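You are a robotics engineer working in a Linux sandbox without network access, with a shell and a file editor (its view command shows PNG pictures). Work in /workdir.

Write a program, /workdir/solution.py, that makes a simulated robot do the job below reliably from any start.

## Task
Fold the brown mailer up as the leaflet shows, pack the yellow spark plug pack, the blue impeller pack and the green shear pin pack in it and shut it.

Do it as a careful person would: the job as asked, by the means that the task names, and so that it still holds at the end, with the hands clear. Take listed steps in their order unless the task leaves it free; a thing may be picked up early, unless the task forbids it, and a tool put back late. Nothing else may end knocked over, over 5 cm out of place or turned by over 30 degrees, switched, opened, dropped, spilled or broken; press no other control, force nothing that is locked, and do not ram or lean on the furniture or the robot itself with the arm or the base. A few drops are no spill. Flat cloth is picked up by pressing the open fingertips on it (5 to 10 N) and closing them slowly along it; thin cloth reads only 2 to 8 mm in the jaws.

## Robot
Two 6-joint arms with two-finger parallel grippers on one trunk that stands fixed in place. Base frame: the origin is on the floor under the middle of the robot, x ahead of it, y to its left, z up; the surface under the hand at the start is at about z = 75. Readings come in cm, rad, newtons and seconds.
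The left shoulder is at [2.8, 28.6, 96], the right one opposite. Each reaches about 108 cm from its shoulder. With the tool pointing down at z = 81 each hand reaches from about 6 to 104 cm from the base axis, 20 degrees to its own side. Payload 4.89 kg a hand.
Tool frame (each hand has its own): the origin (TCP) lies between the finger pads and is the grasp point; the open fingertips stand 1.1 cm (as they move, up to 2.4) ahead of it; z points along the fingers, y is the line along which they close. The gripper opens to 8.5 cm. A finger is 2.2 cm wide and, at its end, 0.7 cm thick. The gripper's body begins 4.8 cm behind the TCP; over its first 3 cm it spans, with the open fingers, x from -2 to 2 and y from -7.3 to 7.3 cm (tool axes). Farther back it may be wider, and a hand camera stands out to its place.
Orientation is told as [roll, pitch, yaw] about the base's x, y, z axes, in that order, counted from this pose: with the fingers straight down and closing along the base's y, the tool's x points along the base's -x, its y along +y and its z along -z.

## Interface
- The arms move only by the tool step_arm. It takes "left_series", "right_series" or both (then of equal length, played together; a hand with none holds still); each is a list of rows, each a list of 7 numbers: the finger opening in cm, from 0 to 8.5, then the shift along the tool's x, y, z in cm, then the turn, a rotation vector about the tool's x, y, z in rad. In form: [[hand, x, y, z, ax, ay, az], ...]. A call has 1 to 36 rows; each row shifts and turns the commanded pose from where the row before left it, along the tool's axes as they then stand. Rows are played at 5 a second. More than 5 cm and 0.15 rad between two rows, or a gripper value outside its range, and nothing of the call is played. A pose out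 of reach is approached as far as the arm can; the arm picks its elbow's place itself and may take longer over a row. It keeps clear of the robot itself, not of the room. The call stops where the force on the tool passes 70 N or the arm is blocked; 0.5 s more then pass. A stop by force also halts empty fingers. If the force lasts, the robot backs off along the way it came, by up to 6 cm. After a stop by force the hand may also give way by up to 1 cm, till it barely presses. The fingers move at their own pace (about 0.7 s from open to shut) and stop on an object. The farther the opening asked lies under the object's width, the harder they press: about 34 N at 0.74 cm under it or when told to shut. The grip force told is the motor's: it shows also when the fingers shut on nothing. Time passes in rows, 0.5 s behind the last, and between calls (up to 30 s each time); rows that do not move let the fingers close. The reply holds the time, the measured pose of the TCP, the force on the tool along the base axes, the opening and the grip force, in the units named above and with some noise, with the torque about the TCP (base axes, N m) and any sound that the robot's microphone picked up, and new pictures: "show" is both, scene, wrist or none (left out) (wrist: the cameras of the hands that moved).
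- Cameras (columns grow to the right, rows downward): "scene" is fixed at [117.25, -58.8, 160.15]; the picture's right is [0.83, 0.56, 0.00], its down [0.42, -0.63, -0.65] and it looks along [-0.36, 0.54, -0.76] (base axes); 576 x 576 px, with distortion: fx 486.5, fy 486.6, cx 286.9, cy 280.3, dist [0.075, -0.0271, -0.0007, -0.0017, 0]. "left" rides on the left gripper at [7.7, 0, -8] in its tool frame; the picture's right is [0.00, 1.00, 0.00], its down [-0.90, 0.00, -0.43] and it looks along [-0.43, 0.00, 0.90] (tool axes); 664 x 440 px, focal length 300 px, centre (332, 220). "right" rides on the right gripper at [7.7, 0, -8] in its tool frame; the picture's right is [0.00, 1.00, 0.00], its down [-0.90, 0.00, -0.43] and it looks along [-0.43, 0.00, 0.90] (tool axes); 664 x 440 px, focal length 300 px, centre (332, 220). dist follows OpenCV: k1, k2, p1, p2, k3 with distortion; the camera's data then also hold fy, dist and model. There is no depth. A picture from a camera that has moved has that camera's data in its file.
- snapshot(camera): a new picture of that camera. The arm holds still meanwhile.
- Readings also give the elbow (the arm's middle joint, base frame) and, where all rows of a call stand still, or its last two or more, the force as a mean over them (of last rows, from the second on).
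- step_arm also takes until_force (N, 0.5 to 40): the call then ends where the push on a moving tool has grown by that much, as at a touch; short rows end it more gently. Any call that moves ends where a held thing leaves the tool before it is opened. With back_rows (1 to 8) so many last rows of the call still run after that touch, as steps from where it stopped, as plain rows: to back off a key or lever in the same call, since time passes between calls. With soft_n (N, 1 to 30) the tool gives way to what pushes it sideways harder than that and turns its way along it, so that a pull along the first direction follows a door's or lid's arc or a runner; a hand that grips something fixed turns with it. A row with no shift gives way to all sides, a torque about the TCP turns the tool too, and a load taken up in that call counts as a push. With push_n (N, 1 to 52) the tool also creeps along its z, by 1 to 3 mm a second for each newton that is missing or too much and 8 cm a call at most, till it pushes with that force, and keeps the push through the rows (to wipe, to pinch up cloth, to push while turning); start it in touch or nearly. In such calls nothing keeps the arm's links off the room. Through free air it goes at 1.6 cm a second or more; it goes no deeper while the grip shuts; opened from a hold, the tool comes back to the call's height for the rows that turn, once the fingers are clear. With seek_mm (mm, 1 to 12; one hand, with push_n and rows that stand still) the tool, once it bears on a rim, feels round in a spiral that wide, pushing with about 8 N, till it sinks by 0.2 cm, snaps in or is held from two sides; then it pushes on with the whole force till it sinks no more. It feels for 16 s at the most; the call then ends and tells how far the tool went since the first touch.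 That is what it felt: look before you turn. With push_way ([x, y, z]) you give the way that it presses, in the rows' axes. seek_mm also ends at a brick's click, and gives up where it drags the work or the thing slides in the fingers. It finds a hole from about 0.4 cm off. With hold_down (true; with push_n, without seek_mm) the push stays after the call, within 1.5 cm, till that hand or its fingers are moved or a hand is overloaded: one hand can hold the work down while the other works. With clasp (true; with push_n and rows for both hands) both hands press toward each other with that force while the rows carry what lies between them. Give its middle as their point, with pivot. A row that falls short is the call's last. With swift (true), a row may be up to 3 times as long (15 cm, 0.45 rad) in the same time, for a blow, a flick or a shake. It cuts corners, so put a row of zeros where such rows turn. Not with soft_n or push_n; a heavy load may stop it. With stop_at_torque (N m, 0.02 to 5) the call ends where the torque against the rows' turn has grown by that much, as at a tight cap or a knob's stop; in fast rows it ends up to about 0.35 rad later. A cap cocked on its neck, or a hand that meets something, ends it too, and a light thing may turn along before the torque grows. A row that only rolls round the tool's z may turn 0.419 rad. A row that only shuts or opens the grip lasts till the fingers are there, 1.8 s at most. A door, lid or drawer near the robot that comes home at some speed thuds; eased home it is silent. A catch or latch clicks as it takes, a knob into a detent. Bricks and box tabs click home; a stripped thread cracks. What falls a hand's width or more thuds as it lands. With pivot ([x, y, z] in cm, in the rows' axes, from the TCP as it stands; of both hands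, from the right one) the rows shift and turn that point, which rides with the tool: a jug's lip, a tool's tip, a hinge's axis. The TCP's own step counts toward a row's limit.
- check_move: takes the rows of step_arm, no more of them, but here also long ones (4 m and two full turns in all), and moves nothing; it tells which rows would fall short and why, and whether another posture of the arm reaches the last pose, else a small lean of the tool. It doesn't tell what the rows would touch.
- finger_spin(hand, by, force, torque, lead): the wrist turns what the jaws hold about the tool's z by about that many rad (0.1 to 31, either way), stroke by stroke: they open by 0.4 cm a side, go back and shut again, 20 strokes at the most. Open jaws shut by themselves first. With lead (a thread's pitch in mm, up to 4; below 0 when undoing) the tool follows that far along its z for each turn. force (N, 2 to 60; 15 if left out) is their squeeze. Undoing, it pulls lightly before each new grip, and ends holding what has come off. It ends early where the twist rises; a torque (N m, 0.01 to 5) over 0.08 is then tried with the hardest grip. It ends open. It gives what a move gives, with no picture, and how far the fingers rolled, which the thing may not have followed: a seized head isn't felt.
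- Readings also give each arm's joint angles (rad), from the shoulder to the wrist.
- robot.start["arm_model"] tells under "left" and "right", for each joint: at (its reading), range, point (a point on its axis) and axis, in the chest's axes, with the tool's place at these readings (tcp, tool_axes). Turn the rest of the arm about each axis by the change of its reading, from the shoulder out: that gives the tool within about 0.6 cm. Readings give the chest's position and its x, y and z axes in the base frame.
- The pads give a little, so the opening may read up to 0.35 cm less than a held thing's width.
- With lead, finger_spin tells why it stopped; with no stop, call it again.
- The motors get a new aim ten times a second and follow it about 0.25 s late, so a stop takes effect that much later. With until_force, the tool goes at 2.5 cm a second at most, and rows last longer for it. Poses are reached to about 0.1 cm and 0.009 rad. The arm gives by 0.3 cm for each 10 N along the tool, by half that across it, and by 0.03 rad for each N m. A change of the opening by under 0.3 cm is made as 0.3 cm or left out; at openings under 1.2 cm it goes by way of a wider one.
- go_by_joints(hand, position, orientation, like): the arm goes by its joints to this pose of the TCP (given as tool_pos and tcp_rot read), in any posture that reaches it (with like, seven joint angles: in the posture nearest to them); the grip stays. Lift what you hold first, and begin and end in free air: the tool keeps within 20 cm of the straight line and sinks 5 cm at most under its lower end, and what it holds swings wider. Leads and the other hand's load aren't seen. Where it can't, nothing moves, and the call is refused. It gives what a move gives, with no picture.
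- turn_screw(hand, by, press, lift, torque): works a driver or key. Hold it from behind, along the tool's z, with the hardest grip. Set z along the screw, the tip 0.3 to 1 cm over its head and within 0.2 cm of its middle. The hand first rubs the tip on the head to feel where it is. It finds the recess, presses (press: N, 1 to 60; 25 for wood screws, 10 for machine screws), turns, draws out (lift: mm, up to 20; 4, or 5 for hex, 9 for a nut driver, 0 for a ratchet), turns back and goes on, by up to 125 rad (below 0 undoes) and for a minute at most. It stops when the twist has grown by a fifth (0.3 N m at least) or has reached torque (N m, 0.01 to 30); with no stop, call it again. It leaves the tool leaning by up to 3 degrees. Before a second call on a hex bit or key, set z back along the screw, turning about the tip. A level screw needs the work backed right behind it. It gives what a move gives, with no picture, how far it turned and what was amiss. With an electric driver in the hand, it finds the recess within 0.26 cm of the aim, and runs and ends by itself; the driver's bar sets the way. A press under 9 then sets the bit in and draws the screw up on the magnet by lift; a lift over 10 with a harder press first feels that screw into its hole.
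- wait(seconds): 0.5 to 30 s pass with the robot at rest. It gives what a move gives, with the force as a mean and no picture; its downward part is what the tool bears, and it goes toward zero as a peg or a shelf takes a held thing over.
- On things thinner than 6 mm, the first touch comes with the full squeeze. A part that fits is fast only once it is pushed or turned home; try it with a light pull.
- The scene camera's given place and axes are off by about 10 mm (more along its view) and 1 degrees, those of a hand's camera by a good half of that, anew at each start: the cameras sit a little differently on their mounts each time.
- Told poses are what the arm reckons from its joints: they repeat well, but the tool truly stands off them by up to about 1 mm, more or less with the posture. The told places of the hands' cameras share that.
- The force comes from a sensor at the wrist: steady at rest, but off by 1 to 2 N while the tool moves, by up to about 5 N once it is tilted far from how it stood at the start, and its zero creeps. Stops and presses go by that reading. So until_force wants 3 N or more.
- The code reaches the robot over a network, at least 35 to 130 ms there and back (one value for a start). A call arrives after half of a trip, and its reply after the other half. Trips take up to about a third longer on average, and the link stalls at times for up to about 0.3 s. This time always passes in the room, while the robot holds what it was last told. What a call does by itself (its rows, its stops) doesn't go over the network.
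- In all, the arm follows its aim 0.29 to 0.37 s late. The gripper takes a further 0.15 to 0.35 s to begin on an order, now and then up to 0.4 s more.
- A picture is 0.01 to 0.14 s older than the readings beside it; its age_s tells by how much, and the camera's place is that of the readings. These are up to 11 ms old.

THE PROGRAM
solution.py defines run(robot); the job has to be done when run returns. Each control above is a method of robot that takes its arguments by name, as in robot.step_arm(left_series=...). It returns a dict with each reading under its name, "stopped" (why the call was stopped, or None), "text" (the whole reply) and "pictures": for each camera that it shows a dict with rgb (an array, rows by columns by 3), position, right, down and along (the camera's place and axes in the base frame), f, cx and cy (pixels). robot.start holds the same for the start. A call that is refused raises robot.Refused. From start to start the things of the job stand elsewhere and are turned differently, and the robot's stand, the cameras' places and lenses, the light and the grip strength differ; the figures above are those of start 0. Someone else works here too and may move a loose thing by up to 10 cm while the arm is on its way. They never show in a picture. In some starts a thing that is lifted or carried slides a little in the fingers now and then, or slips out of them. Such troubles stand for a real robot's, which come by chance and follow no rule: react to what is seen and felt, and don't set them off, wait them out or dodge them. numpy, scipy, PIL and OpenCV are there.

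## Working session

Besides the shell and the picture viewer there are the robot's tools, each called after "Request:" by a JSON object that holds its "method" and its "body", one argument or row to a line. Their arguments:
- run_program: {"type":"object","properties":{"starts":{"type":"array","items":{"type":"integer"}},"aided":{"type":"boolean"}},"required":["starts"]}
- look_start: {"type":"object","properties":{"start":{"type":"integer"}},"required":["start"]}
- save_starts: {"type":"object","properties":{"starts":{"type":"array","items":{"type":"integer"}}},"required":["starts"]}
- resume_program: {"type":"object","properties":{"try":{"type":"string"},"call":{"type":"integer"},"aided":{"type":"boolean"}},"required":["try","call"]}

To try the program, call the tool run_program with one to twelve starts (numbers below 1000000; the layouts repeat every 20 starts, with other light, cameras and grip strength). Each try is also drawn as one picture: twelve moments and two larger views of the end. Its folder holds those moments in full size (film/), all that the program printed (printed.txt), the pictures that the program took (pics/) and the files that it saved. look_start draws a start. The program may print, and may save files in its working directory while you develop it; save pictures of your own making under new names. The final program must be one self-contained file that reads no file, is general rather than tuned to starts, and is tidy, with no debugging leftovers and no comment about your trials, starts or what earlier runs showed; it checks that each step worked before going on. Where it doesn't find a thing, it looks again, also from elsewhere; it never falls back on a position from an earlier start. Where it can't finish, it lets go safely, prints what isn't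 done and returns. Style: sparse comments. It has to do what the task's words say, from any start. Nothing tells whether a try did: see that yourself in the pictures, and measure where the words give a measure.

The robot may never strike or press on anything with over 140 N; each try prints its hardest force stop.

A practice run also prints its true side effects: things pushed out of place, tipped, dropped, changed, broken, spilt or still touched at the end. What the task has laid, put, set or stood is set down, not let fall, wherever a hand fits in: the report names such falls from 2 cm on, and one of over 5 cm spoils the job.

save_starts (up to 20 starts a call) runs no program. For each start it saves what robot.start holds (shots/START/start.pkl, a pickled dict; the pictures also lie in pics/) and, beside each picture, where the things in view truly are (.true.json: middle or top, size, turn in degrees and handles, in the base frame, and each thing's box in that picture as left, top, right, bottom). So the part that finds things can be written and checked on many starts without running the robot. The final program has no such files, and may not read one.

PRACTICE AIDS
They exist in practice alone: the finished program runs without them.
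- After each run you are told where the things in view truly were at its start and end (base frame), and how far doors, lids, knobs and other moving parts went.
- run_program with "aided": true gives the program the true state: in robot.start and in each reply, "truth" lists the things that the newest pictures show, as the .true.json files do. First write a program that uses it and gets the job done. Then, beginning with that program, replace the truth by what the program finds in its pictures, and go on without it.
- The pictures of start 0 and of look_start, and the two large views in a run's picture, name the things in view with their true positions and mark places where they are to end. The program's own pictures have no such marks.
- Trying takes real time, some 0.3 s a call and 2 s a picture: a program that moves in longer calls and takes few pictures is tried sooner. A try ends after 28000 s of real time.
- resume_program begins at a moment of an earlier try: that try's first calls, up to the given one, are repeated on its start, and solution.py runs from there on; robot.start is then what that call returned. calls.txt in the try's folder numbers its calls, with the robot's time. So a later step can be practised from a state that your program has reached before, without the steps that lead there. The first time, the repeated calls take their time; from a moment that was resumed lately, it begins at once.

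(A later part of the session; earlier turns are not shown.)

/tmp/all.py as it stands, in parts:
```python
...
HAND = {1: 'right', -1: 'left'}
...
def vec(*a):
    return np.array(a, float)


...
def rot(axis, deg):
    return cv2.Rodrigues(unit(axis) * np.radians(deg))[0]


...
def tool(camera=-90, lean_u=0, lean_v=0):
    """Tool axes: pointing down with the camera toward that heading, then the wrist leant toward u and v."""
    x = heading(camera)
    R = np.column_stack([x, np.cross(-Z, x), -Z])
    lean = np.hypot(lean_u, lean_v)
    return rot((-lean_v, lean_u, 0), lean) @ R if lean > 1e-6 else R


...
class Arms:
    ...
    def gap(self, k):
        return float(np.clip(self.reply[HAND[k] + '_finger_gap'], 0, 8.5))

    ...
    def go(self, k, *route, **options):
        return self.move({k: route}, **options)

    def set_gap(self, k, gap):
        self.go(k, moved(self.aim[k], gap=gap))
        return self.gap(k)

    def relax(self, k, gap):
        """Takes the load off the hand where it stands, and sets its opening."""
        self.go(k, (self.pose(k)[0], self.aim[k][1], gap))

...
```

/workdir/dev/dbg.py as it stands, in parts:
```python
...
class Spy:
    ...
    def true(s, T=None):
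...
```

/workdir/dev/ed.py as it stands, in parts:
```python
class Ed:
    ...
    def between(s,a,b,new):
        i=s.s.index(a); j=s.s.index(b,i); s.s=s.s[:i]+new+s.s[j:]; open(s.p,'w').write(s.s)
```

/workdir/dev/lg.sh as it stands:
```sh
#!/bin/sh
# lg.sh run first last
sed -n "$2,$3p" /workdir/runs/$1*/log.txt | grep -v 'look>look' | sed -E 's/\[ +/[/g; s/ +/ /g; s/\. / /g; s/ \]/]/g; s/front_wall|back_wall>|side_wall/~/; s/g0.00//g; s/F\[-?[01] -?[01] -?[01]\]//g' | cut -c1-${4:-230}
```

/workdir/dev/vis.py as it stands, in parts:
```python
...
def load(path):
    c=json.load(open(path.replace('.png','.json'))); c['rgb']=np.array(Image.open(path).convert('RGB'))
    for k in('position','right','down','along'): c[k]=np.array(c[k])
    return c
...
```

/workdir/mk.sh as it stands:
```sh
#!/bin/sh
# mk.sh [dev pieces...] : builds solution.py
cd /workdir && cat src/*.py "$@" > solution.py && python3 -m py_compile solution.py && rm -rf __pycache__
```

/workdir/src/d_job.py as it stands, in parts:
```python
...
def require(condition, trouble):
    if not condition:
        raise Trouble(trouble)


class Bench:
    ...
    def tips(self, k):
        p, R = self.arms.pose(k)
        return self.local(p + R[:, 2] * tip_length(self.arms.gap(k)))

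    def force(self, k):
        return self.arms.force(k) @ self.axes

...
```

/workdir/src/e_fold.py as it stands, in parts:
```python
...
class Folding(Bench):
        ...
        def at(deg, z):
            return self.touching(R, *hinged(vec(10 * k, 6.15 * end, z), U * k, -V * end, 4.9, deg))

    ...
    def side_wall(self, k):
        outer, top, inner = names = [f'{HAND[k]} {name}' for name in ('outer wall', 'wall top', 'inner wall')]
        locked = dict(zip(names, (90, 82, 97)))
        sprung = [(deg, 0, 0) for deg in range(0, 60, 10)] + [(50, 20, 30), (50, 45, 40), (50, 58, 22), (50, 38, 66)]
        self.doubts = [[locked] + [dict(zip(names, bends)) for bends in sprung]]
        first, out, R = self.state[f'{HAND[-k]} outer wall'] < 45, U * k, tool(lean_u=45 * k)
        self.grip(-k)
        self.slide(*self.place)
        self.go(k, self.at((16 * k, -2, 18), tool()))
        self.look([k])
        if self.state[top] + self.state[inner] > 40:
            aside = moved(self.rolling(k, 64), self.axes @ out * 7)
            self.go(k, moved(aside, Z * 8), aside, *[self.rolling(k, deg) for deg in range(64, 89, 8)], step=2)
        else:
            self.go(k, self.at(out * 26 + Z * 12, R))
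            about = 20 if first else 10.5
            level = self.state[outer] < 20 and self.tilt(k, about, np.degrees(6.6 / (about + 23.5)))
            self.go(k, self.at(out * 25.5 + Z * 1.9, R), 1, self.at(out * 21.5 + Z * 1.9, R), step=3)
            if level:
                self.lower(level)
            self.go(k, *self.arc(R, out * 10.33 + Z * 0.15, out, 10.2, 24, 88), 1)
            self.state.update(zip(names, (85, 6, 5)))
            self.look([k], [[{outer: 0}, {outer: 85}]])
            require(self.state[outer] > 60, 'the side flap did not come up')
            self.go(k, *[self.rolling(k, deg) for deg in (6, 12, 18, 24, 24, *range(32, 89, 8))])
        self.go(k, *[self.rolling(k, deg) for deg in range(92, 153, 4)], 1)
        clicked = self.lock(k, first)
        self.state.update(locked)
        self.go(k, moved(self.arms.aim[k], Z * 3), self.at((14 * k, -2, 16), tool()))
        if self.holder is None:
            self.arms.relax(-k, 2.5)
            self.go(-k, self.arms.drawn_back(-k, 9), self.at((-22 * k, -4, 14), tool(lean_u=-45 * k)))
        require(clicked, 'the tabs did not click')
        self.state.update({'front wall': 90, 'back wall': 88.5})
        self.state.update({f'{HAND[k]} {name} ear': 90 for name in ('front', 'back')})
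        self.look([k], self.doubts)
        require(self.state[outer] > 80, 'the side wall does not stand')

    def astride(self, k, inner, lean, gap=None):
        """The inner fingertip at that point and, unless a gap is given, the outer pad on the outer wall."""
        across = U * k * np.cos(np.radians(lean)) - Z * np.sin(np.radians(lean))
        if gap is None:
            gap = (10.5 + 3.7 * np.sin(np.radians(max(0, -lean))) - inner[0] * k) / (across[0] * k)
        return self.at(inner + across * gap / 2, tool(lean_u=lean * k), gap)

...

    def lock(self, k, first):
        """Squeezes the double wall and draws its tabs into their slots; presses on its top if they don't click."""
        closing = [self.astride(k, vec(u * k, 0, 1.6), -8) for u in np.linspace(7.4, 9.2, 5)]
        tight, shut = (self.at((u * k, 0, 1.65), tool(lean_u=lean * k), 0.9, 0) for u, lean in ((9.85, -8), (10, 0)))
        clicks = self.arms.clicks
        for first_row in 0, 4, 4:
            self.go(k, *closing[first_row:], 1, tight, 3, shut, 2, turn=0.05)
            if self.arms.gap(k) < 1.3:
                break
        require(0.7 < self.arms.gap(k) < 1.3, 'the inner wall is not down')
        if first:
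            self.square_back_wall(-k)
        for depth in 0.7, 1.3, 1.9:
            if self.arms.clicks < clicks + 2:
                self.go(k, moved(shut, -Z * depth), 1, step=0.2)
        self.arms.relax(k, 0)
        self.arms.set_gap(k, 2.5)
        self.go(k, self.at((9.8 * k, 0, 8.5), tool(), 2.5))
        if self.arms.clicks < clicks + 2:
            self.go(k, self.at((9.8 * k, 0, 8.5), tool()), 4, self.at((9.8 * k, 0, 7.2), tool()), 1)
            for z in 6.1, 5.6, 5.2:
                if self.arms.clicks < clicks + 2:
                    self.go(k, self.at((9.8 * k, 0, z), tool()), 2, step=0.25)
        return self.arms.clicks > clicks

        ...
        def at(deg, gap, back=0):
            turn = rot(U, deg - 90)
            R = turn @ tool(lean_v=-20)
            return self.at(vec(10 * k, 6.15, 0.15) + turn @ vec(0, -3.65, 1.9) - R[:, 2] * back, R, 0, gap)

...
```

```bash
cd /workdir && cp src/e_fold.py dev/e_fold_assist.txt && python3 - <<'E'
import sys; sys.path.insert(0,'dev'); from ed import Ed
e=Ed('e_fold.py')
i=e.s.index("    def lock(self"); e.s=e.s[:i]+'''    def lock(self, k):
        """Swings the inner wall home between the pads; then the hand leans, so that its palm presses the tabs in."""
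        closing = [self.astride(k, vec(u * k, 0, 1.6), -8) for u in np.linspace(7.4, 9.2, 5)]
        tight, shut = (self.at((u * k, 0, 1.65), tool(lean_u=lean * k), 0.9, 0) for u, lean in ((9.85, -8), (10, 0)))
        clicks = self.arms.clicks + 2
        for first_row in 0, 4, 4:
            self.go(k, *closing[first_row:], 1, tight, 3, shut, 2, turn=0.05)
            if self.arms.gap(k) < 1.3:
                break
        require(0.7 < self.arms.gap(k) < 1.3, 'the inner wall is not down')
        u, R = self.tips(k)[0] + self.force(k)[0] / 30 + 0.35 * k, tool(lean_v=-32)
        self.arms.relax(k, 1.3)
        self.go(k, self.at((u, 0.8, 2.3), tool(lean_v=-16), 1.3), self.at((u, 1.5, 2.5), R, 1.3), 1)
        for z in 1.2, 0.8, 0.4:
            if self.arms.clicks < clicks:
                self.go(k, self.at((u, 1.5, z), R, 1.3), 2, step=0.25)
        self.go(k, self.at((10 * k, 1.5, 3), R, 2.5), 2, self.at((10 * k, 0, 10), tool(lean_v=-10), 2.5))
        require(self.arms.clicks >= clicks - 1, 'the tabs did not click')
'''
e.between("        clicked = self.lock(k, first)","        self.state.update({f'{HAND[k]} {name} ear'","""        self.lock(k)
        self.go(k, self.at((14 * k, -2, 16), tool()))
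        self.state.update({**locked, 'front wall': 90, 'back wall': 88})
""")
e("""        first, out, R = self.state[f'{HAND[-k]} outer wall'] < 45, U * k,""","""        out, R = U * k,""")
e("about = 20 if first else 10.5","about = 20 if self.state[f'{HAND[-k]} outer wall'] < 45 else 10.5")
E
sed -i "s/^        if 'lock' in w and 'square' not in w and s.pose.*/        if 'lock' in w: r['text']+='heard: click'/" dev/mock.py; python3 dev/mock.py 3 2>&1 | tail -12; ./mk.sh dev/dbg.py dev/opt.py
```

```text
raising the back wall t=125 calls=51 shots=17 [ 52.02  17.99 -90.01]
folding the right ears in t=168 calls=64 shots=20 [ 51.99  17.99 -90.02]
folding the left ears in t=215 calls=79 shots=22 [ 52.    18.01 -90.02]
rolling the left side wall t=248 calls=96 shots=26 [ 51.97  18.01 -90.05]
rolling the right side wall t=292 calls=120 shots=30 [ 51.98  18.   -90.07]
packing the green shear pin pack t=327 calls=137 shots=35 [ 52.    18.01 -90.13]
packing the yellow spark plug pack t=356 calls=151 shots=40 [ 52.02  18.   -90.14]
packing the blue impeller pack t=383 calls=165 shots=46 [ 52.02  18.   -90.09]
setting the box ready t=401 calls=176 shots=49 [  62.01   16.   -106.03]
bending the wings t=427 calls=186 shots=53 [  61.98   16.   -106.01]
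bending the tuck flap t=450 calls=193 shots=55 [  61.98   16.03 -106.01]
shutting the lid t=477 calls=201 shots=57 [  61.97   16.04 -106.01]
```

Request:
{"method": "resume_program", "body": {
  "try": "045_start3",
  "call": 141,
  "aided": true
}}

```text
start 3: the program ran to its end; ended at 413 s after 79 calls; force stops 0; side effects: spares front is still touched; picture: runs/049_start3/film.png
truly, at the start (base frame, cm): brown mailer middle [52.9, 18.7, 75.1], turned -90.0 degrees; yellow spark plug pack middle [45.0, -23.7, 77.1], turned 94.0 degrees; brown mailer inside top [53.3, 18.7, 75.3], turned -90.0 degrees; blue impeller pack middle [51.9, -23.2, 77.2], turned 94.0 degrees; green shear pin pack middle [59.9, -22.6, 76.9], turned 94.0 degrees; brown mailer back wall middle [62.2, 18.7, 75.1], turned to -0.0 degrees (shut 90.0, open 0.0); brown mailer right outer wall middle [53.0, 5.2, 75.1], turned to 0.0 degrees (shut 90.0, open 0.0); brown mailer front wall middle [43.6, 18.6, 75.1], turned to 0.0 degrees (shut 90.0, open 0.0); brown mailer right back ear middle [62.2, 6.0, 75.1], turned to 0.0 degrees (shut 90.0, open 0.0); brown mailer right wall top middle [53.0, 1.7, 75.1], turned to 0.0 degrees (shut 90.0, open 0.0); brown mailer right front ear middle [43.8, 5.9, 75.1], turned to -0.0 degrees (shut 90.0, open 0.0); brown mailer left outer wall middle [52.8, 32.2, 75.1], turned to 0.0 degrees (shut 90.0, open 0.0); brown mailer right inner wall middle [53.1, -1.7, 75.1], turned to 0.0 degrees (shut 90.0, open 0.0); brown mailer lid middle [71.4, 18.8, 75.1], turned to 0.0 degrees (shut 90.0, open 0.0); brown mailer left back ear middle [62.0, 31.5, 75.1], turned to 0.0 degrees (shut 90.0, open 0.0); spares board middle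 [53.4, -23.1, 75.4], turned 94.0 degrees
truly, at the end (base frame, cm): brown mailer middle [50.2, 18.0, 75.2], turned -89.0 degrees; yellow spark plug pack middle [45.0, -23.7, 77.1], turned 94.0 degrees; brown mailer inside top [50.6, 18.0, 75.3], turned -89.0 degrees; blue impeller pack middle [51.9, -23.2, 77.2], turned 94.0 degrees; green shear pin pack middle [59.9, -22.6, 76.9], turned 94.0 degrees; brown mailer front wall middle [44.0, 17.9, 78.3], turned to 89.7 degrees (shut 90.0, open 0.0); brown mailer right wall top middle [50.3, 8.0, 81.6], turned to 69.6 degrees (shut 90.0, open 0.0); brown mailer right lid wing middle [56.7, 6.5, 87.5], turned to 1.2 degrees (shut 90.0, open 0.0); brown mailer left inner wall middle [50.1, 27.6, 78.5], turned to 100.3 degrees (shut 90.0, open 0.0); brown mailer left wall top middle [50.1, 28.0, 81.5], turned to 78.9 degrees (shut 90.0, open 0.0); brown mailer left outer wall middle [50.0, 28.4, 78.3], turned to 89.7 degrees (shut 90.0, open 0.0); brown mailer right inner wall middle [50.3, 8.5, 78.6], turned to 106.6 degrees (shut 90.0, open 0.0); brown mailer right outer wall middle [50.3, 7.7, 78.3], turned to 89.7 degrees (shut 90.0, open 0.0); brown mailer right front ear middle [46.8, 8.0, 78.2], turned to 89.6 degrees (shut 90.0, open 0.0); brown mailer left back ear middle [53.5, 28.1, 78.3], turned to 89.5 degrees (shut 90.0, open 0.0); brown mailer lid middle [56.7, 18.1, 87.4], turned to 0.2 degrees (shut 90.0, open 0.0)
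truly, parts that move: brown mailer back wall turns from 90 (shut) to 0 (open) degrees: -0 at the start, -0 to 88.2 on the way, 88.2 at the end; brown mailer right outer wall turns from 90 (shut) to 0 (open) degrees: 0 at the start, 0 to 90.4 on the way, 89.7 at the end; brown mailer front wall turns from 90 (shut) to 0 (open) degrees: 0 at the start, 0 to 90.2 on the way, 89.7 at the end; brown mailer right back ear turns from 90 (shut) to 0 (open) degrees: 0 at the start, 0 to 90 on the way, 89.6 at the end; brown mailer right wall top turns from 90 (shut) to 0 (open) degrees: 0 at the start, 0 to 99.4 on the way, 69.6 at the end; brown mailer right front ear turns from 90 (shut) to 0 (open) degrees: -0 at the start, -0 to 90 on the way, 89.6 at the end; brown mailer left outer wall turns from 90 (shut) to 0 (open) degrees: 0 at the start, 0 to 90.4 on the way, 89.7 at the end; brown mailer right inner wall turns from 90 (shut) to 0 (open) degrees: 0 at the start, 0 to 113.4 on the way, 106.6 at the end
== 4 rolling the left side wall after call 141 t=276
== 5 rolling the right side wall after call 164 t=315
TROUBLE the tabs did not click
   look 200 BAD  [(189, 0.97), (189, 0.97), (188, 0.97)] {'Rtop': 12.7, 'Rinner': -12.4, 'x': 0.1, 'y': 0.1, 'yaw': -0.1}
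TROUBLE the tabs did not click
end {'front': 89.7, 'back': 88.2, 'lid': 0.3, 'flap': -0.0, 'RfrontE': 89.6, 'RbackE': 89.6, 'Rwing': 1.2, 'Router': 89.7, 'Rtop': 69.6, 'Rinner': 106.6, 'LfrontE': 89.6, 'LbackE': 89.5, 'Lwing': 0.9, 'Louter': 89.7, 'Ltop': 78.9, 'Linner': 100.3, 'x': np.float64(50.1), 'y': np.float64(18.0), 'yaw': np.float64(-89.4)}
```

```bash
cd /workdir; dev/lg.sh 049 11 200 190 | grep -v "grip>\|withdraw"
```

```text
 look 153 [(91, 0.97), (91, 0.96), (91, 0.97)] {'x': 0.06, 'y': -0.1, 'yaw': 0.2}
154 296s ~ L[-7.85 -0.03 4.82]F[-1 -1 2]g7.66 | LbackE=90 Louter=90 Ltop=61 Linner=26 
155 300s ~ L[-9.14 -0.06 2.06]F[2 -1 1]g4.13 | back=84 Ltop=89 Linner=62 y=17.9 
156 304s ~>lock L[-10.12 -0.03 1.79]F[0 0 6]g0.91 | Ltop=70 Linner=110 
157 306s ~>lock>relax L[-10.21 -0.09 1.79]g1.33 | Linner=108 
158 307s ~>lock L[-10.47 1.39 2.51]F[4 -3 0]g1.40 | Ltop=74 Linner=106 
159 310s ~>lock L[-10.52 1.42 1.35]F[4 -1 2]g1.44 | Ltop=79 Linner=101 
160 311s ~>lock L[-10.51 1.46 1.14]F[5 -2 8]g1.40 | back=88 heard: click, click
161 313s ~>lock L[-10.14 -0.07 10.02]g2.52 | 
162 314s ~ L[-14.06 -2.03 16.08] | 
 look 164 [(67, 0.99), (67, 0.99), (67, 0.99)] {'x': 0.11, 'y': -0.08, 'yaw': -0.2}
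== 5 rolling the right side wall after call 164 t=315
165 318s ~>grip L[-16.11 -6.28 14.08]g3.99 | 
166 320s ~>grip L[-6.87 -6.35 10.04]g3.99 | 
171 328s ~>grip R[19.97 -6.04 13.99] | 
172 329s ~>slide L[-4.55 -6.17 2.92]g0.28 | x=50.0 y=18.0 
173 331s ~ R[15.97 -2.02 18] | 
 look 175 [(136, 0.9)] {'x': 0.05, 'y': 0.12, 'yaw': -0.2}
176 334s ~ R[25.93 -0.07 12] | 
177 336s ~>tilt L[-5.04 -6.19 4.04]g0.28 | y=18.3 
179 338s ~ R[21.53 -0.04 1.83]F[2 1 0] | 
180 339s ~>lower L[-4.39 -6.15 2.94]g0.32 | Router=14 Rtop=8 Rinner=7 y=18.1 
181 342s ~ R[11.31 -0.05 10.28] | RbackE=89 Router=83 Rinner=5 
 look 183 [(86, 1.0), (86, 1.0), (86, 1.0)] {'x': 0.06, 'y': 0.33, 'yaw': 0.2}
184 346s ~ R[7.7 -0.04 4.82]F[1 1 2]g7.63 | Router=90 Rtop=73 Rinner=13 
185 350s ~ R[9.09 -0.02 1.97]F[2 1 0]g4.20 | Rtop=99 Rinner=50 
186 355s ~>lock R[10.14 -0 1.99]F[6 -1 7]g1.08 | Rtop=69 Rinner=109 
187 356s ~>lock>relax R[10.1 -0.03 1.96]F[2 1 -1]g1.33 | 
188 358s ~>lock R[10.49 1.37 2.61]F[-4 -3 0]g1.36 | x=50.1 
189 360s ~>lock R[10.53 1.46 1.34]F[-4 -1 3]g1.33 | 
190 362s ~>lock R[10.52 1.43 1.25]F[-5 1 8]g1.33 | 
191 363s ~>lock R[10.52 1.4 1.17]F[-3 0 17]g1.33 | x=50.0 
192 365s ~>lock R[9.92 -0.05 10.05]g2.52 | 
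TROUBLE the tabs did not click
 look 200 BAD [(189, 0.97), (189, 0.97), (188, 0.97)] {'Rtop': 12.7, 'Rinner': -12.4, 'x': 0.1, 'y': 0.1, 'yaw': -0.1}
201 381s ~>grip L[-16.14 -6.3 14.03]g3.99 | 
 look 203 [(211, 0.97)] {'x': -0.01, 'y': -0.14, 'yaw': 0.3}
204 383s ~>grip L[-6.98 -6.31 10]g3.99 | 
207 388s ~>slide L[-4.6 -6.13 2.9]g0.28 | 
208 389s ~ R[15.88 -2.04 17.98] | 
 look 210 [(85, 1.0)] {'x': 0.07, 'y': 0.29, 'yaw': -0.4}
211 394s ~ R[7.66 -0.05 4.9]g7.63 | 
212 398s ~ R[9.08 -0.05 2.06]F[3 0 -1]g4.17 | 
213 402s ~>lock R[10.03 -0.01 1.96]F[4 0 5]g0.94 L[-4.36 -6.29 2.89]F[-5 0 0]g0.32 | Rtop=66 Rinner=113 y=18.4 
214 403s ~>lock>relax R[10 -0.09 1.99]g1.47 | Rtop=72 Rinner=101 y=18.2 
215 405s ~>lock R[10.23 1.29 2.73]F[-2 -2 0]g1.29 | Rtop=70 Rinner=106 x=50.2 y=18.0 stopped in row 5 (right hand): the held thing left the tool; the commanded pose is now the measured one
216 406s ~>lock R[10.36 1.41 2.62]F[-7 -3 4]g1.36 L[-3.94 -6.09 2.88]F[5 2 0]g0.32 | 
217 408s ~>lock R[10.4 1.5 1.49]F[-6 -1 5]g1.33 L[-3.92 -6.14 2.89]F[4 0 1]g0.32 | y=17.9 
218 410s ~>lock R[10.34 1.52 1.24]F[-7 -1 9]g1.33 L[-3.92 -6.14 2.89]F[4 1 1]g0.32 | 
219 411s ~>lock R[10.34 1.51 1.19]F[-6 -2 16]g1.33 | 
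220 413s ~>lock R[10 0.05 10.04]g2.52 | 
TROUBLE the tabs did not click
end {'front': 89.7, 'back': 88.2, 'lid': 0.3, 'flap': -0.0, 'RfrontE': 89.6, 'RbackE': 89.6, 'Rwing': 1.2, 'Router': 89.7, 'Rtop': 69.6, 'Rinner': 106.6, 'LfrontE': 89.6, 'LbackE': 89.5, 'Lw
```

```bash
cd /workdir && python3 - <<'E'
import sys; sys.path.insert(0,'dev'); from ed import Ed
e=Ed('e_fold.py')
i=e.s.index("    def lock(self"); e.s=e.s[:i]+'''    def lock(self, k):
        """Squeezes the inner wall home, with the hand leant so that its palm can then press the tabs in."""
        def at(u, z, lean_u, gap):
            return self.at((u * k, 1.5, z), rot(V, lean_u * k) @ tool(lean_v=-35), 1, gap)

        clicks = self.arms.clicks + 2
        self.go(k, *[self.astride(k, vec(u * k, 0, 2), -8) for u in np.linspace(7.4, 8.9, 4)])
        for _ in range(4):
            self.go(k, at(9.9, 2.4, -4, 2), at(10, 1.9, -4, 2), at(10.1, 1.9, -4, 0), 3, at(10.4, 2, 0, 0), 4)
            if self.arms.gap(k) < 1:
                break
        require(0.7 < self.arms.gap(k) < 1.2, 'the inner wall is not down')
        for z in 0.8, 0.3, -0.1, -0.5:
            if self.arms.clicks < clicks and self.force(k)[2] < 52:
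                self.go(k, at(10.2, z, 0, 0), 2, step=0.25)
        self.arms.relax(k, 0)
        self.arms.set_gap(k, 2.5)
        self.go(k, at(10, 3, 0, 2.5), self.at((10 * k, 0, 10), tool(lean_v=-10), 2.5))
        require(self.arms.clicks >= clicks - 1, 'the tabs did not click')
'''
open(e.p,'w').write(e.s)
E
python3 dev/mock.py 3 2>&1 | grep -v "^[a-z]" ; ./mk.sh dev/dbg.py dev/opt.py
```

```text
3 start [ 52.92  18.66 -89.41]
```

Request:
{"method": "resume_program", "body": {
  "try": "045_start3",
  "call": 141,
  "aided": true
}}

```text
start 3: the program ran to its end; ended at 568 s after 175 calls; force stops 0; side effects: none; picture: runs/050_start3/film.png
truly, at the start (base frame, cm): brown mailer middle [52.9, 18.7, 75.1], turned -90.0 degrees; yellow spark plug pack middle [45.0, -23.7, 77.1], turned 94.0 degrees; brown mailer inside top [53.3, 18.7, 75.3], turned -90.0 degrees; blue impeller pack middle [51.9, -23.2, 77.2], turned 94.0 degrees; green shear pin pack middle [59.9, -22.6, 76.9], turned 94.0 degrees; brown mailer back wall middle [62.2, 18.7, 75.1], turned to -0.0 degrees (shut 90.0, open 0.0); brown mailer right outer wall middle [53.0, 5.2, 75.1], turned to 0.0 degrees (shut 90.0, open 0.0); brown mailer front wall middle [43.6, 18.6, 75.1], turned to 0.0 degrees (shut 90.0, open 0.0); brown mailer right back ear middle [62.2, 6.0, 75.1], turned to 0.0 degrees (shut 90.0, open 0.0); brown mailer right wall top middle [53.0, 1.7, 75.1], turned to 0.0 degrees (shut 90.0, open 0.0); brown mailer right front ear middle [43.8, 5.9, 75.1], turned to -0.0 degrees (shut 90.0, open 0.0); brown mailer left outer wall middle [52.8, 32.2, 75.1], turned to 0.0 degrees (shut 90.0, open 0.0); brown mailer right inner wall middle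 [53.1, -1.7, 75.1], turned to 0.0 degrees (shut 90.0, open 0.0); brown mailer lid middle [71.4, 18.8, 75.1], turned to 0.0 degrees (shut 90.0, open 0.0); brown mailer left back ear middle [62.0, 31.5, 75.1], turned to 0.0 degrees (shut 90.0, open 0.0); spares board middle [53.4, -23.1, 75.4], turned 94.0 degrees
truly, at the end (base frame, cm): brown mailer middle [74.8, 12.6, 75.1], turned -106.0 degrees; yellow spark plug pack middle [71.5, 6.4, 76.5], turned -16.0 degrees; brown mailer inside top [75.2, 12.4, 75.3], turned -106.0 degrees; blue impeller pack middle [71.5, 12.7, 76.6], turned -16.0 degrees; green shear pin pack middle [74.2, 19.3, 76.3], turned -16.0 degrees; brown mailer left lid wing middle [78.6, 21.3, 85.7], turned to 84.3 degrees (shut 90.0, open 0.0); brown mailer left wall top middle [77.6, 22.2, 81.5], turned to 79.9 degrees (shut 90.0, open 0.0); brown mailer right lid wing middle [73.3, 3.2, 85.7], turned to 84.2 degrees (shut 90.0, open 0.0); brown mailer left outer wall middle [77.7, 22.5, 78.3], turned to 89.6 degrees (shut 90.0, open 0.0); brown mailer left inner wall middle [77.5, 21.8, 78.5], turned to 99.3 degrees (shut 90.0, open 0.0); brown mailer left back ear middle [80.9, 21.2, 78.1], turned to 89.6 degrees (shut 90.0, open 0.0); brown mailer tuck flap middle [73.1, 13.1, 93.7], turned to 23.8 degrees (shut 90.0, open 0.0); brown mailer right wall top middle [72.0, 2.9, 81.5], turned to 81.2 degrees (shut 90.0, open 0.0); brown mailer lid middle [77.9, 11.6, 86.7], turned to 27.8 degrees (shut 90.0, open 0.0); brown mailer right outer wall middle [71.9, 2.6, 78.3], turned to 89.6 degrees (shut 90.0, open 0.0); brown mailer right inner wall middle [72.1, 3.3, 78.5], turned to 98.1 degrees (shut 90.0, open 0.0)
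truly, parts that move: brown mailer back wall turns from 90 (shut) to 0 (open) degrees: -0 at the start, -0 to 91.2 on the way, 90.7 at the end; brown mailer right outer wall turns from 90 (shut) to 0 (open) degrees: 0 at the start, 0 to 90.4 on the way, 89.6 at the end; brown mailer front wall turns from 90 (shut) to 0 (open) degrees: 0 at the start, 0 to 90.1 on the way, 90.1 at the end; brown mailer right back ear turns from 90 (shut) to 0 (open) degrees: 0 at the start, 0 to 90 on the way, 89.6 at the end; brown mailer right wall top turns from 90 (shut) to 0 (open) degrees: 0 at the start, 0 to 99.4 on the way, 81.2 at the end; brown mailer right front ear turns from 90 (shut) to 0 (open) degrees: -0 at the start, -0 to 90 on the way, 89.5 at the end; brown mailer left outer wall turns from 90 (shut) to 0 (open) degrees: 0 at the start, 0 to 90.4 on the way, 89.6 at the end; brown mailer right inner wall turns from 90 (shut) to 0 (open) degrees: 0 at the start, 0 to 109.2 on the way, 98.1 at the end
== 4 rolling the left side wall after call 141 t=276
== 5 rolling the right side wall after call 165 t=315
== 6 packing the green shear pin pack after call 195 t=365
TROUBLE a finger landed on something
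== 7 packing the yellow spark plug pack after call 234 t=426
== 8 packing the blue impeller pack after call 253 t=457
== 9 setting the box ready after call 271 t=484
== 10 bending the wings after call 285 t=504
== 11 bending the tuck flap after call 300 t=532
   look 309 BAD  [(1, 0.0), (0, 0.0), (0, 0.0), (126, 0.87), (132, 0.88), (132, 0.88), (133, 0.92), (128, 0.87), (128, 0.86), (121, 0.81)] {'flap': -23.8, 'Rwing': 5.8, 'Lwing': 5.7, 'x': 0.06, 'y': 0.15, 'yaw': -0.1}
TROUBLE the tuck flap is not bent
TROUBLE the left hand does not reach
end {'front': 90.1, 'back': 90.7, 'lid': 27.8, 'flap': 23.8, 'RfrontE': 89.5, 'RbackE': 89.6, 'Rwing': 84.2, 'Router': 89.6, 'Rtop': 81.2, 'Rinner': 98.1, 'LfrontE': 89.6, 'LbackE': 89.6, 'Lwing': 84.3, 'Louter': 89.6, 'Ltop': 79.9, 'Linner': 99.3, 'x': np.float64(74.0), 'y': np.float64(12.8), 'yaw': np.float64(-106.3)}
```

```bash
cd /workdir; dev/lg.sh 050 13 300 210 | grep -v "grip>\|withdraw" | sed 's/the commanded pose.*//'
```

```text
154 296s ~ L[-7.86 -0.02 4.81]F[-1 -2 2]g7.66 | LbackE=91 Louter=90 Ltop=61 Linner=27 
155 300s ~ L[-9.19 -0.06 2.02]F[1 -2 0]g4.17 | back=84 Ltop=88 Linner=63 
156 302s ~>lock L[-9.89 -0.09 2.19]F[3 -1 0]g2.42 | Ltop=79 Linner=88 
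157 304s ~>lock L[-9.93 1.3 2.39]g2.03 | Ltop=75 Linner=96 stopped in row 6 (left hand): the held thing left the tool; 
158 307s ~>lock L[-10.27 1.52 2.1]F[5 -3 2]g0.91 | Ltop=69 Linner=111 x=50.4 
159 309s ~>lock L[-10.24 1.53 1.91]F[-1 -5 25]g0.94 | back=87 Ltop=81 Linner=99 heard: click, click
160 310s ~>lock>relax L[-10.21 1.52 1.94]F[2 -2 0]g0.94 | 
161 311s ~>lock>set_gap L[-10.24 1.48 1.95]g2.55 | 
162 313s ~>lock L[-9.97 0.04 10.05]g2.55 | 
163 314s ~ L[-13.98 -2 15.98] | 
 look 165 [(68, 0.97), (68, 0.99), (68, 0.99)] {'x': 0.11, 'y': -0.08, 'yaw': 0.2}
== 5 rolling the right side wall after call 165 t=315
166 319s ~>grip L[-16.03 -6.28 14.02]g3.99 | 
167 320s ~>grip L[-6.8 -6.29 9.99]g3.99 | 
172 329s ~>grip R[19.99 -6 13.94] | 
173 330s ~>slide L[-4.39 -6.16 2.87]g0.28 | x=50.0 y=18.0 
174 332s ~ R[16.01 -2.02 17.99] | 
 look 176 [(134, 0.9)] {'x': 0.05, 'y': 0.16, 'yaw': -0.4}
177 335s ~ R[26 0.01 11.98] | 
178 336s ~>tilt L[-4.91 -6.11 4.01]g0.28 | y=18.2 
180 338s ~ R[21.53 -0.06 1.84] | 
181 340s ~>lower L[-4.27 -6.11 2.91]F[-1 -2 1]g0.28 | Router=13 Rtop=7 Rinner=7 x=50.1 y=18.1 
182 342s ~ R[11.39 -0 10.3] | RbackE=89 Router=83 Rtop=6 Rinner=5 
 look 184 [(85, 0.99), (85, 0.99), (85, 0.99)] {'x': 0.04, 'y': 0.36, 'yaw': -0.1}
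185 348s ~ R[7.72 -0.04 4.85]F[0 1 2]g7.66 | Router=90 Rtop=73 Rinner=13 
186 352s ~ R[9.12 0.01 2.04]F[3 1 0]g4.20 | Rtop=99 Rinner=48 
187 353s ~>lock R[9.87 0 2.29]F[-1 0 2]g2.76 | Rtop=91 Rinner=70 x=50.0 
188 357s ~>lock R[10.31 1.47 2.51]F[-2 -3 11]g0.94 | Rtop=71 Rinner=109 x=50.1 
189 359s ~>lock R[10.27 1.5 2.1]F[8 -5 30]g0.94 | back=89 Rtop=81 Rinner=100 heard: click, click
190 360s ~>lock>relax R[10.27 1.48 2.13]F[-1 -1 3]g0.94 | 
191 361s ~>lock>set_gap R[10.28 1.46 2.05]g2.55 | 
192 363s ~>lock R[9.99 -0.06 10.01]g2.55 | 
193 364s ~ R[13.95 -2.01 15.97] | 
 look 195 [(82, 1.0), (79, 1.0), (81, 1.0)] {'x': 0.05, 'y': 0.29, 'yaw': -0.4}
== 6 packing the green shear pin pack after call 195 t=365
196 366s pack>release>set_gap L[-4.14 -6.22 2.99]g3.46 | 
197 367s pack>release L[-6.58 -6.27 9.58]g3.46 | 
198 370s pack R[25.99 -3.97 19.96] L[-26.03 -3.94 19.98] | 
199 374s pack>approach R[40.79 10.13 13.82]g6.23 | 
 spot 200 green [(66, 1.0), (8, 0.17), (66, 1.0), (7, 0.16), (66, 1.0)] [-0.08 0.18 -0 0.26] ('true', array([40.87, 10.07, 1.9]), 4, 0)
201 376s pack>approach R[40.77 10.02 6.83]g6.23 | 
 spot 202 green [(64, 0.98), (63, 0.98), (63, 0.98), (26, 0.72), (63, 0.98)] [-0.11 0.1 -0.02 0.3] ('true', array([38.07, 8.85, 1.9]), 6, 0)
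203 378s pack>approach R[38 8.78 13.83]g6.23 | 
 spot 204 green [(63, 0.98), (63, 0.98), (63, 0.98), (9, 0.2), (63, 0.98)] [-0.1 0.11 -0 0.37] ('true', array([38.07, 8.85, 1.9]), 6, 0)
205 380s pack>approach R[38.09 8.74 6.89]g6.23 | 
 spot 206 green [(63, 0.98), (63, 0.98), (32, 0.53), (3, 0.07), (63, 0.98)] [-0.1 0.08 -0.04 0.16] ('true', array([38.07, 8.85, 1.9]), 6, 0)
207 380s pack R[38.06 8.74 5.29]g6.23 | 
208 383s pack R[38.02 8.85 2.85]g6.23 | stopped in row 7 (right hand): the force on the tool changed by as much as was asked; 
TROUBLE a finger landed on something
 look 215 [(174, 0.93)] {'x': 0.11, 'y': 0.12, 'yaw': -0.3}
216 396s pack>approach R[37.98 8.58 13.88]g6.19 | 
 spot 217 green [(64, 1.0), (64, 1.0), (64, 1.0), (6, 0.13), (64, 1.0)] [-0.1 0.13 0.01 0.23] ('true', array([37.92, 8.78, 1.9]), 6, 0)
218 398s pack>approach R[37.9 8.6 6.94]g6.19 | 
 spot 219 green [(63, 0.97), (63, 0.97), (63, 0.97), (7, 0.16), (63, 0.97)] [-0.11 0.1 -0.03 0.25] ('true', array([37.92, 8.78, 1.9]), 6, 0)
220 399s pack R[37.88 8.63 5.46]g6.19 | 
221 401s pack R[37.9 8.65 1.91]g6.19 | 
222 403s pack>set_gap R[37.83 8.64 1.55]g4.20 | 
223 407s pack R[20.03 -2 5.5]g4.20 | 
 look 226 [(110, 0.83)] {'x': 0.07, 'y': 0.19, 'yaw': -0.5}
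227 412s pack R[-3.04 0.51 3.35]g4.20 | 
228 414s pack R[-3.01 0.45 0.98]g4.20 | stopped in row 9 (right hand): the force on the tool changed by as much as was asked; 
229 416s pack>set_gap R[-3.01 0.43 1.09]g4.93 | 
230 421s pack R[-2.32 0.4 0.97] | 
231 423s pack R[-0.03 -0.97 13.97]g5.98 | 
 look 233 [(137, 1.0)] {'x': 0.04, 'y': 0.2, 'yaw': -0.3}
 spot 233 green [(55, 0.98), (56, 0.98), (56, 0.98), (6, 0.13), (55, 0.98)] [0.04 0.2 -0.03 -0.4] ('true', array([-6.23, 0.3 , 1.3]), -89, 0)
234 426s pack R[20.04 -2.91 13.96]g5.98 | 
== 7 packing the yellow spark plug pack after call 234 t=426
235 429s pack>approach R[41.77 -4.67 13.66]g4.58 | 
 spot 236 yello [(53, 0.77), (0, 0.0), (0, 0.0), (0, 0.0), (54, 0.77)] [-0.06 0.24 -0.06 -0.26] ('true', array([41.99, -4.83, 2.1]), 4, 0)
237 431s pack>approach R[41.73 -4.77 6.6]g4.58 | 
 spot 238 yello [(51, 0.75), (45, 0.67), (0, 0.0), (0, 0.0), (43, 0.63)] [-0.15 0.23 -0.09 0.19] ('true', array([41.99, -4.83, 2.1]), 4, 0)
239 432s pack R[41.77 -4.83 5.09]g4.58 | 
240 434s pack R[41.79 -4.85 1.56]g4.58 | 
241 436s pack>set_gap R[41.75 -4.85 1.34]g2.59 | 
242 440s pack R[20.04 -1.97 5.44]g2.59 | 
 look 245 [(106, 0.82)] {'x': 0.07, 'y': 0.19, 'yaw': -0.5}
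246 444s pack R[3.81 0.43 3.13]g2.59 | 
247 446s pack R[3.79 0.5 0.75]g2.59 | stopped in row 9 (right hand): the force on the tool changed by as much as was asked; 
248 448s pack>set_gap R[3.79 0.47 0.81]g3.33 | 
249 452s pack R[3.93 0.34 1.04] | 
250 454s pack R[-0.01 -0.99 14]g5.98 | 
 look 252 [(141, 1.0)] {'x': 0.02, 'y': 0.16, 'yaw': -0.3}
 spot 252 green [(54, 0.96), (54, 0.96), (54, 0.95), (12, 0.26), (53, 0.96)] [0.04 0.18 -0.03 -0.37] ('true', array([-6.28, 0.29, 1.3]), -89, 0)
 spot 252 yello [(55, 0.95), (49, 0.88), (54, 0.93), (0, 0.0), (58, 0.97)] [-0.02 0.14 -0.02 -0.14] ('true', array([7.02, 0.17, 1.5]), 89, 0)
253 457s pack R[20.03 -3.09 13.93]g5.98 | 
== 8 packing the blue impeller pack after call 253 t=457
254 461s pack>approach R[41.3 1.88 13.93]g7.38 | 
 spot 255 blue [(53, 1.0), (52, 1.0), (47, 0.92), (47, 0.92), (53, 1.0)] [-0.13 0.12 -0.02 0.25] ('true', array([41.52, 1.65, 2.2]), 7, 0)
256 462s pack>approach R[41.55 1.32 6.93]g7.38 | 
 spot 257 blue [(49, 0.98), (43, 0.68), (43, 0.72), (6, 0.13), (49, 0.98)] [-0.16 0.13 -0.09 0.36] ('true', array([41.52, 1.65, 2.2]), 7, 0)
258 464s pack R[41.52 1.34 5.37]g7.38 | 
259 466s pack R[41.53 1.32 1.87]g7.38 | 
260 468s pack>set_gap R[41.44 1.31 1.38]F[1 0 3]g5.32 | 
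261 472s pack R[20.01 -2.08 5.43]g5.32 | 
 look 264 [(110, 0.82)] {'x': 0.07, 'y': 0.19, 'yaw': -0.4}
265 476s pack R[0.86 0.3 3.2]g5.32 | 
266 479s pack R[0.86 0.32 0.83]g5.32 | stopped in row 9 (right hand): the force on the tool changed by as much as was asked; 
267 480s pack>set_gap R[0.86 0.29 1.02]g6.16 | 
268 481s pack R[-0.04 -1.05 14.01]g6.12 | 
 look 270 [(139, 1.0)] {'x': 0.03, 'y': 0.13, 'yaw': -0.3}
 spot 270 green [(52, 1.0), (53, 1.0), (51, 1.0), (8, 0.18), (53, 1.0)] [0.04 0.18 -0.03 -0.44] ('true', array([-6.3 , 0.31, 1.3]), -89, 0)
 spot 270 yello [(56, 0.93), (56, 0.93), (56, 0.93), (6, 0.33), (58, 0.97)] [-0.06 0.13 -0.02 0.04] ('true', array([7 , 0.18, 1.5]), 89, 0)
 spot 270 blue [(48, 0.91), (51, 0.96), (52, 0.96), (52, 1.0), (52, 0.98)] [-0.06 0.18 0.01 -88.9] ('true', array([0.8 , 0.24, 1.6]), 89, 0)
271 484s pack R[19.97 -3.11 14.04]g6.12 | 
== 9 setting the box ready after call 271 t=484
272 486s make_ready R[25.84 -4.11 20] | 
273 489s make_ready>grip L[-16.01 -6.29 14.04]g3.99 | 
 look 275 [(191, 0.97)] {'x': -0.07, 'y': -0.17, 'yaw': -0.1}
276 492s make_ready>grip L[-6.78 -6.31 10.03]g3.99 | 
279 498s make_ready>slide L[-4.45 -6.17 2.89]F[1 -2 2]g0.32 | x=62.0 y=16.2 yaw=-105.7 
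280 499s make_ready>release>set_gap L[-4.48 -6.17 2.99]g3.46 | 
281 500s make_ready>release L[-6.84 -6.14 9.58]g3.46 | 
282 503s make_ready R[25.96 -4.17 20.06] L[-26.02 -3.95 20.08] | 
 look 285 [(141, 0.9)] {'x': 0.11, 'y': 0.03, 'yaw': -0.2}
== 10 bending the wings after call 285 t=504
286 508s wings R[17.96 -4.09 22]g3.99 L[-18.03 -3.98 22.01]g3.99 | 
 look 289 [(304, 0.98), (314, 0.98), (316, 0.98)] {'x': -0.08, 'y': 0.06, 'yaw': -0.2}
290 511s wings R[12.21 6.11 14.27]g3.99 L[-12.19 6.27 14.24]g3.99 | 
291 513s wings R[12.22 6.11 14.1]F[1 0 2]g0.28 L[-12.19 6.26 14.07]F[0 -2 0]g0.32 | Rwing=2 Lwing=2 
292 518s wings R[9.21 -1.77 8.26]F[0 -1 3]g0.28 L[-9.16 -1.68 8.25]g0.28 | Rwing=90 Rinner=98 Lwing=90 x=62.2 
293 524s wings>wait | 
294 525s wings R[9.17 -1.52 9.3]F[2 0 2]g0.28 L[-9.22 -1.4 9.29]F[-2 -1 -1]g0.28 | 
295 526s wings R[9.16 -1.53 9.29]g1.99 L[-9.2 -1.43 9.31]g1.99 | Rwing=88 Lwing=88 
296 528s wings R[9.13 -5.28 12.6]g1.99 L[-9.13 -5.16 12.65]g1.99 | 
297 531s wings R[21.94 -4.2 20.02]g1.99 L[-21.93 -4.03 20.02]g1.99 | 
 look 300 [(258, 0.98), (269, 0.98), (275, 0.98)] {'x': -0.08, 'y': 0.04, 'yaw': -0.2}
== 11 bending the tuck flap after call 300 t=532
301 538s tuck_flap L[-6.39 -3.3 18.4]g3.46 | back=91 lid=40 
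302 540s tuck_flap>set_gap L[-6.25 -3.26 18.41]g0.32 | lid=37 
303 548s tuck_flap L[-6.27 -4.61 12.07]g0.32 | lid=33 flap=54 Rwing=86 Lwing=86 x=72.4 y=13.3 yaw=-106.6 
304 550s tuck_flap L[-6.26 -5.68 13.65]g0.28 | flap=22 
305 552s tuck_flap>set_gap L[-6.29 -5.68 13.66]g2.48 | x=72.9 y=13.1 
306 556s tuck_flap L[-21.97 -4.06 20.06]g5.98 | flap=24 Rwing=84 Lwing=84 x=74.8 y=12.6 
 look 309 BAD [(1, 0.0), (0, 0.0), (0, 0.0), (126, 0.87), (132, 0.88), (132, 0.88), (133, 0.92), (128, 0.87), (128, 0.86), (121, 0.81)] {'flap': -23.8, 'Rwing': 5.8, 'Lwing': 5.7, 'x': 0.06, 'y': 0.15, 'yaw': -
TROUBLE the tuck flap is not bent
 look 315 [(100, 0.82), (105, 0.83), (108, 0.82)] {'Router': 4.8, 'x': 0.07, 'y': -0.07, 'yaw': -0.2}
316 568s tuck_flap L[-19.47 -0.09 20.43]g3.46 | lid=28 left hand out of reach, approached as far as the arm can: row 11 (row 11: joint 3 at its end (1 is at the shoulder); short by 0.6 cm and 0.122 rad)
TROUBLE the left hand does not reach
end {'front': 90.1, 'back': 90.7, 'lid': 27.8, 'flap': 23.8, 'RfrontE': 89.5, 'RbackE': 89.6, 'Rwing': 84.2, 'Router': 89.6, 'Rtop': 81.2, 'Rinner': 98.1, 'LfrontE': 89.6, 'LbackE': 89.6, 'Lwing': 84.3, 'Louter
```

View /workdir/runs/050_start3/film.png

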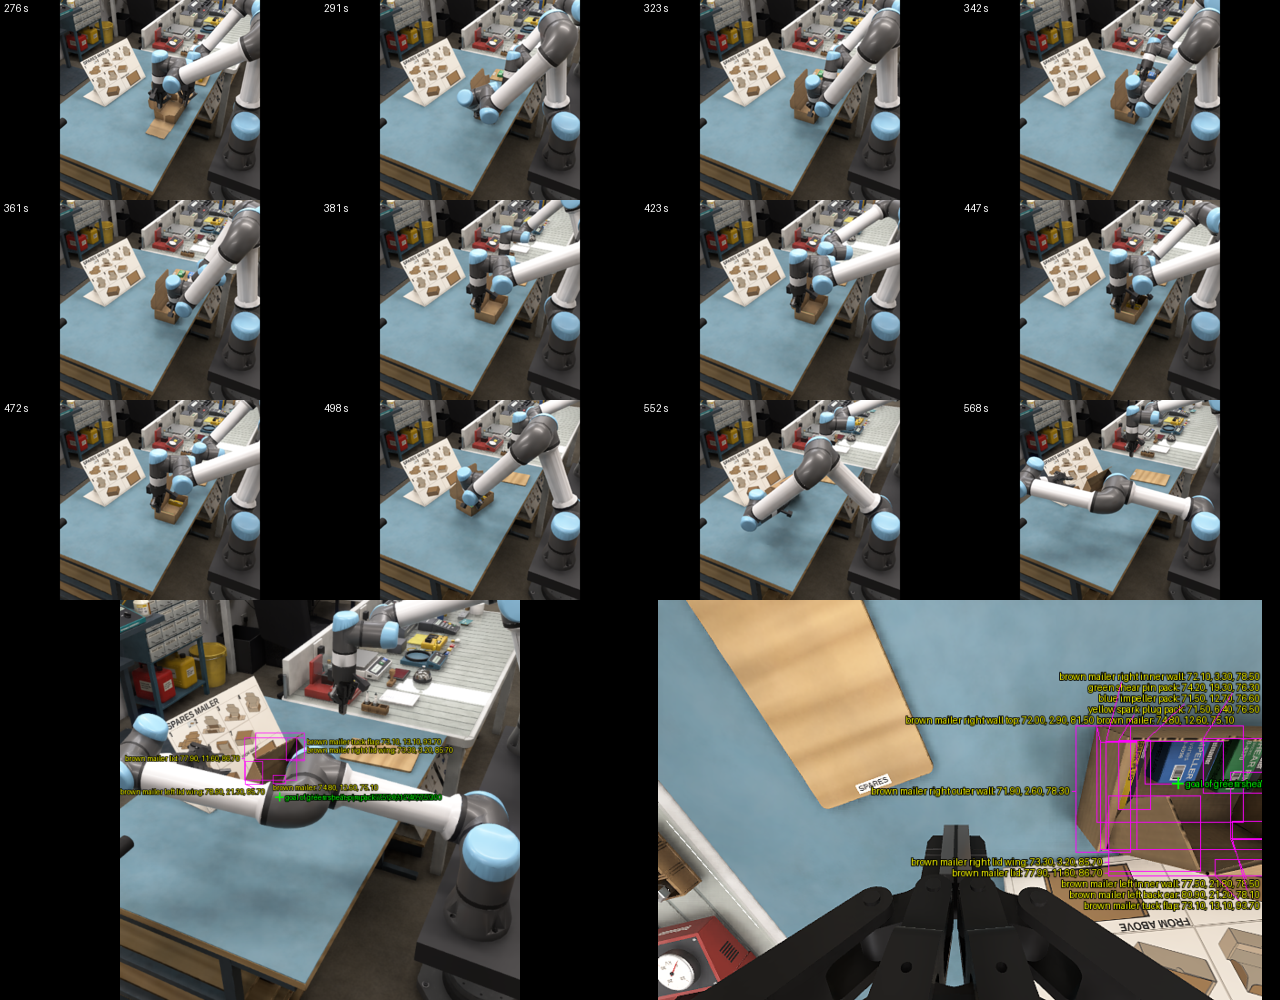

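```bash
cd /workdir && nproc && python3 - <<'E'
import json,glob,numpy as np
for n in range(20):
    T={}
    for f in glob.glob(f'shots/{n}/pics/*.true.json'):
        t=json.load(open(f)); t=t['things'] if isinstance(t,dict) else t
        T.update({x['name']:x for x in t})
    P=[(k[:5],np.array(v['centre'][:2]),v['yaw'],w) for k,v in T.items() for c,w in (('green',4.2),('yellow',2.6),('blue',5.4)) if k.startswith(c)]
    if len(P)<3: print(n,'few'); continue
    a=np.radians(P[0][2]); d=np.array([np.sin(a),-np.cos(a)]); P.sort(key=lambda p:p[1]@d)
    print(n,[(p[0],round(p[2])) for p in P],[round(float((q[1]-p[1])@d-(p[3]+q[3])/2),1) for p,q in zip(P,P[1:])], {k[:12]:np.round(v['centre'][:2]).tolist() for k,v in T.items() if k in('brown mailer','spares board') or 'leaf' in k})
E
```

```text
2
0 [('yello', 88), ('blue ', 88), ('green', 88)] [3.0, 3.2] {'brown mailer': [90.0, -18.0], 'mailer leafl': [45.0, -20.0]}
1 [('yello', -91), ('blue ', -91), ('green', -91)] [3.0, 3.2] {'brown mailer': [53.0, 10.0], 'spares board': [49.0, -24.0]}
2 [('yello', -91), ('blue ', -91), ('green', -91)] [3.0, 3.2] {'brown mailer': [46.0, 18.0], 'spares board': [51.0, -17.0], 'mailer leafl': [91.0, 20.0]}
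3 [('yello', 94), ('blue ', 94), ('green', 94)] [2.9, 3.2] {'brown mailer': [53.0, 19.0], 'spares board': [53.0, -23.0]}
4 [('yello', -90), ('blue ', -90), ('green', -90)] [3.0, 3.2] {'brown mailer': [47.0, 10.0], 'spares board': [51.0, -22.0]}
5 [('yello', -91), ('blue ', -91), ('green', -91)] [3.0, 3.2] {'brown mailer': [54.0, 8.0], 'spares board': [60.0, -24.0]}
6 [('yello', 81), ('blue ', 81), ('green', 81)] [3.0, 3.2] {'brown mailer': [58.0, 32.0], 'spares board': [58.0, -0.0]}
7 [('yello', -86), ('blue ', -86), ('green', -86)] [3.0, 3.2] {'brown mailer': [48.0, 26.0], 'spares board': [46.0, -8.0], 'mailer leafl': [90.0, 32.0]}
8 [('yello', -90), ('blue ', -90), ('green', -90)] [3.0, 3.2] {'brown mailer': [53.0, 31.0], 'spares board': [56.0, -8.0]}
9 [('yello', 88), ('blue ', 88), ('green', 88)] [3.0, 3.2] {'brown mailer': [46.0, 23.0], 'spares board': [48.0, -11.0], 'mailer leafl': [90.0, 26.0]}
10 [('yello', -89), ('blue ', -89), ('green', -89)] [3.0, 3.2] {'brown mailer': [52.0, 18.0], 'spares board': [58.0, -22.0]}
11 [('yello', 89), ('blue ', 89), ('green', 89)] [3.0, 3.2] {'brown mailer': [51.0, 16.0], 'spares board': [54.0, -24.0]}
12 [('yello', 95), ('blue ', 95), ('green', 95)] [3.0, 3.2] {'brown mailer': [52.0, 23.0], 'spares board': [45.0, -10.0]}
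13 [('yello', -89), ('blue ', -89), ('green', -89)] [3.0, 3.2] {'brown mailer': [53.0, 15.0], 'spares board': [63.0, -17.0]}
14 [('yello', -112), ('blue ', -112), ('green', -112)] [3.0, 3.2] {'brown mailer': [53.0, 15.0], 'spares board': [60.0, -24.0]}
15 [('yello', -91), ('blue ', -91), ('green', -91)] [3.0, 3.2] {'brown mailer': [52.0, 5.0], 'spares board': [50.0, -30.0], 'mailer leafl': [91.0, 12.0]}
16 [('yello', -89), ('blue ', -89), ('green', -89)] [3.0, 3.2] {'brown mailer': [53.0, 10.0], 'spares board': [56.0, -24.0]}
17 [('yello', 81), ('blue ', 81), ('green', 81)] [3.0, 3.2] {'brown mailer': [54.0, 7.0], 'spares board': [60.0, -23.0]}
18 [('yello', -69), ('blue ', -69), ('green', -69)] [3.0, 3.2] {'brown mailer': [48.0, 20.0], 'spares board': [50.0, -14.0]}
19 [('yello', 57), ('blue ', 57), ('green', 57)] [2.9, 3.2] {'brown mailer': [46.0, 18.0], 'spares board': [55.0, -17.0]}
```

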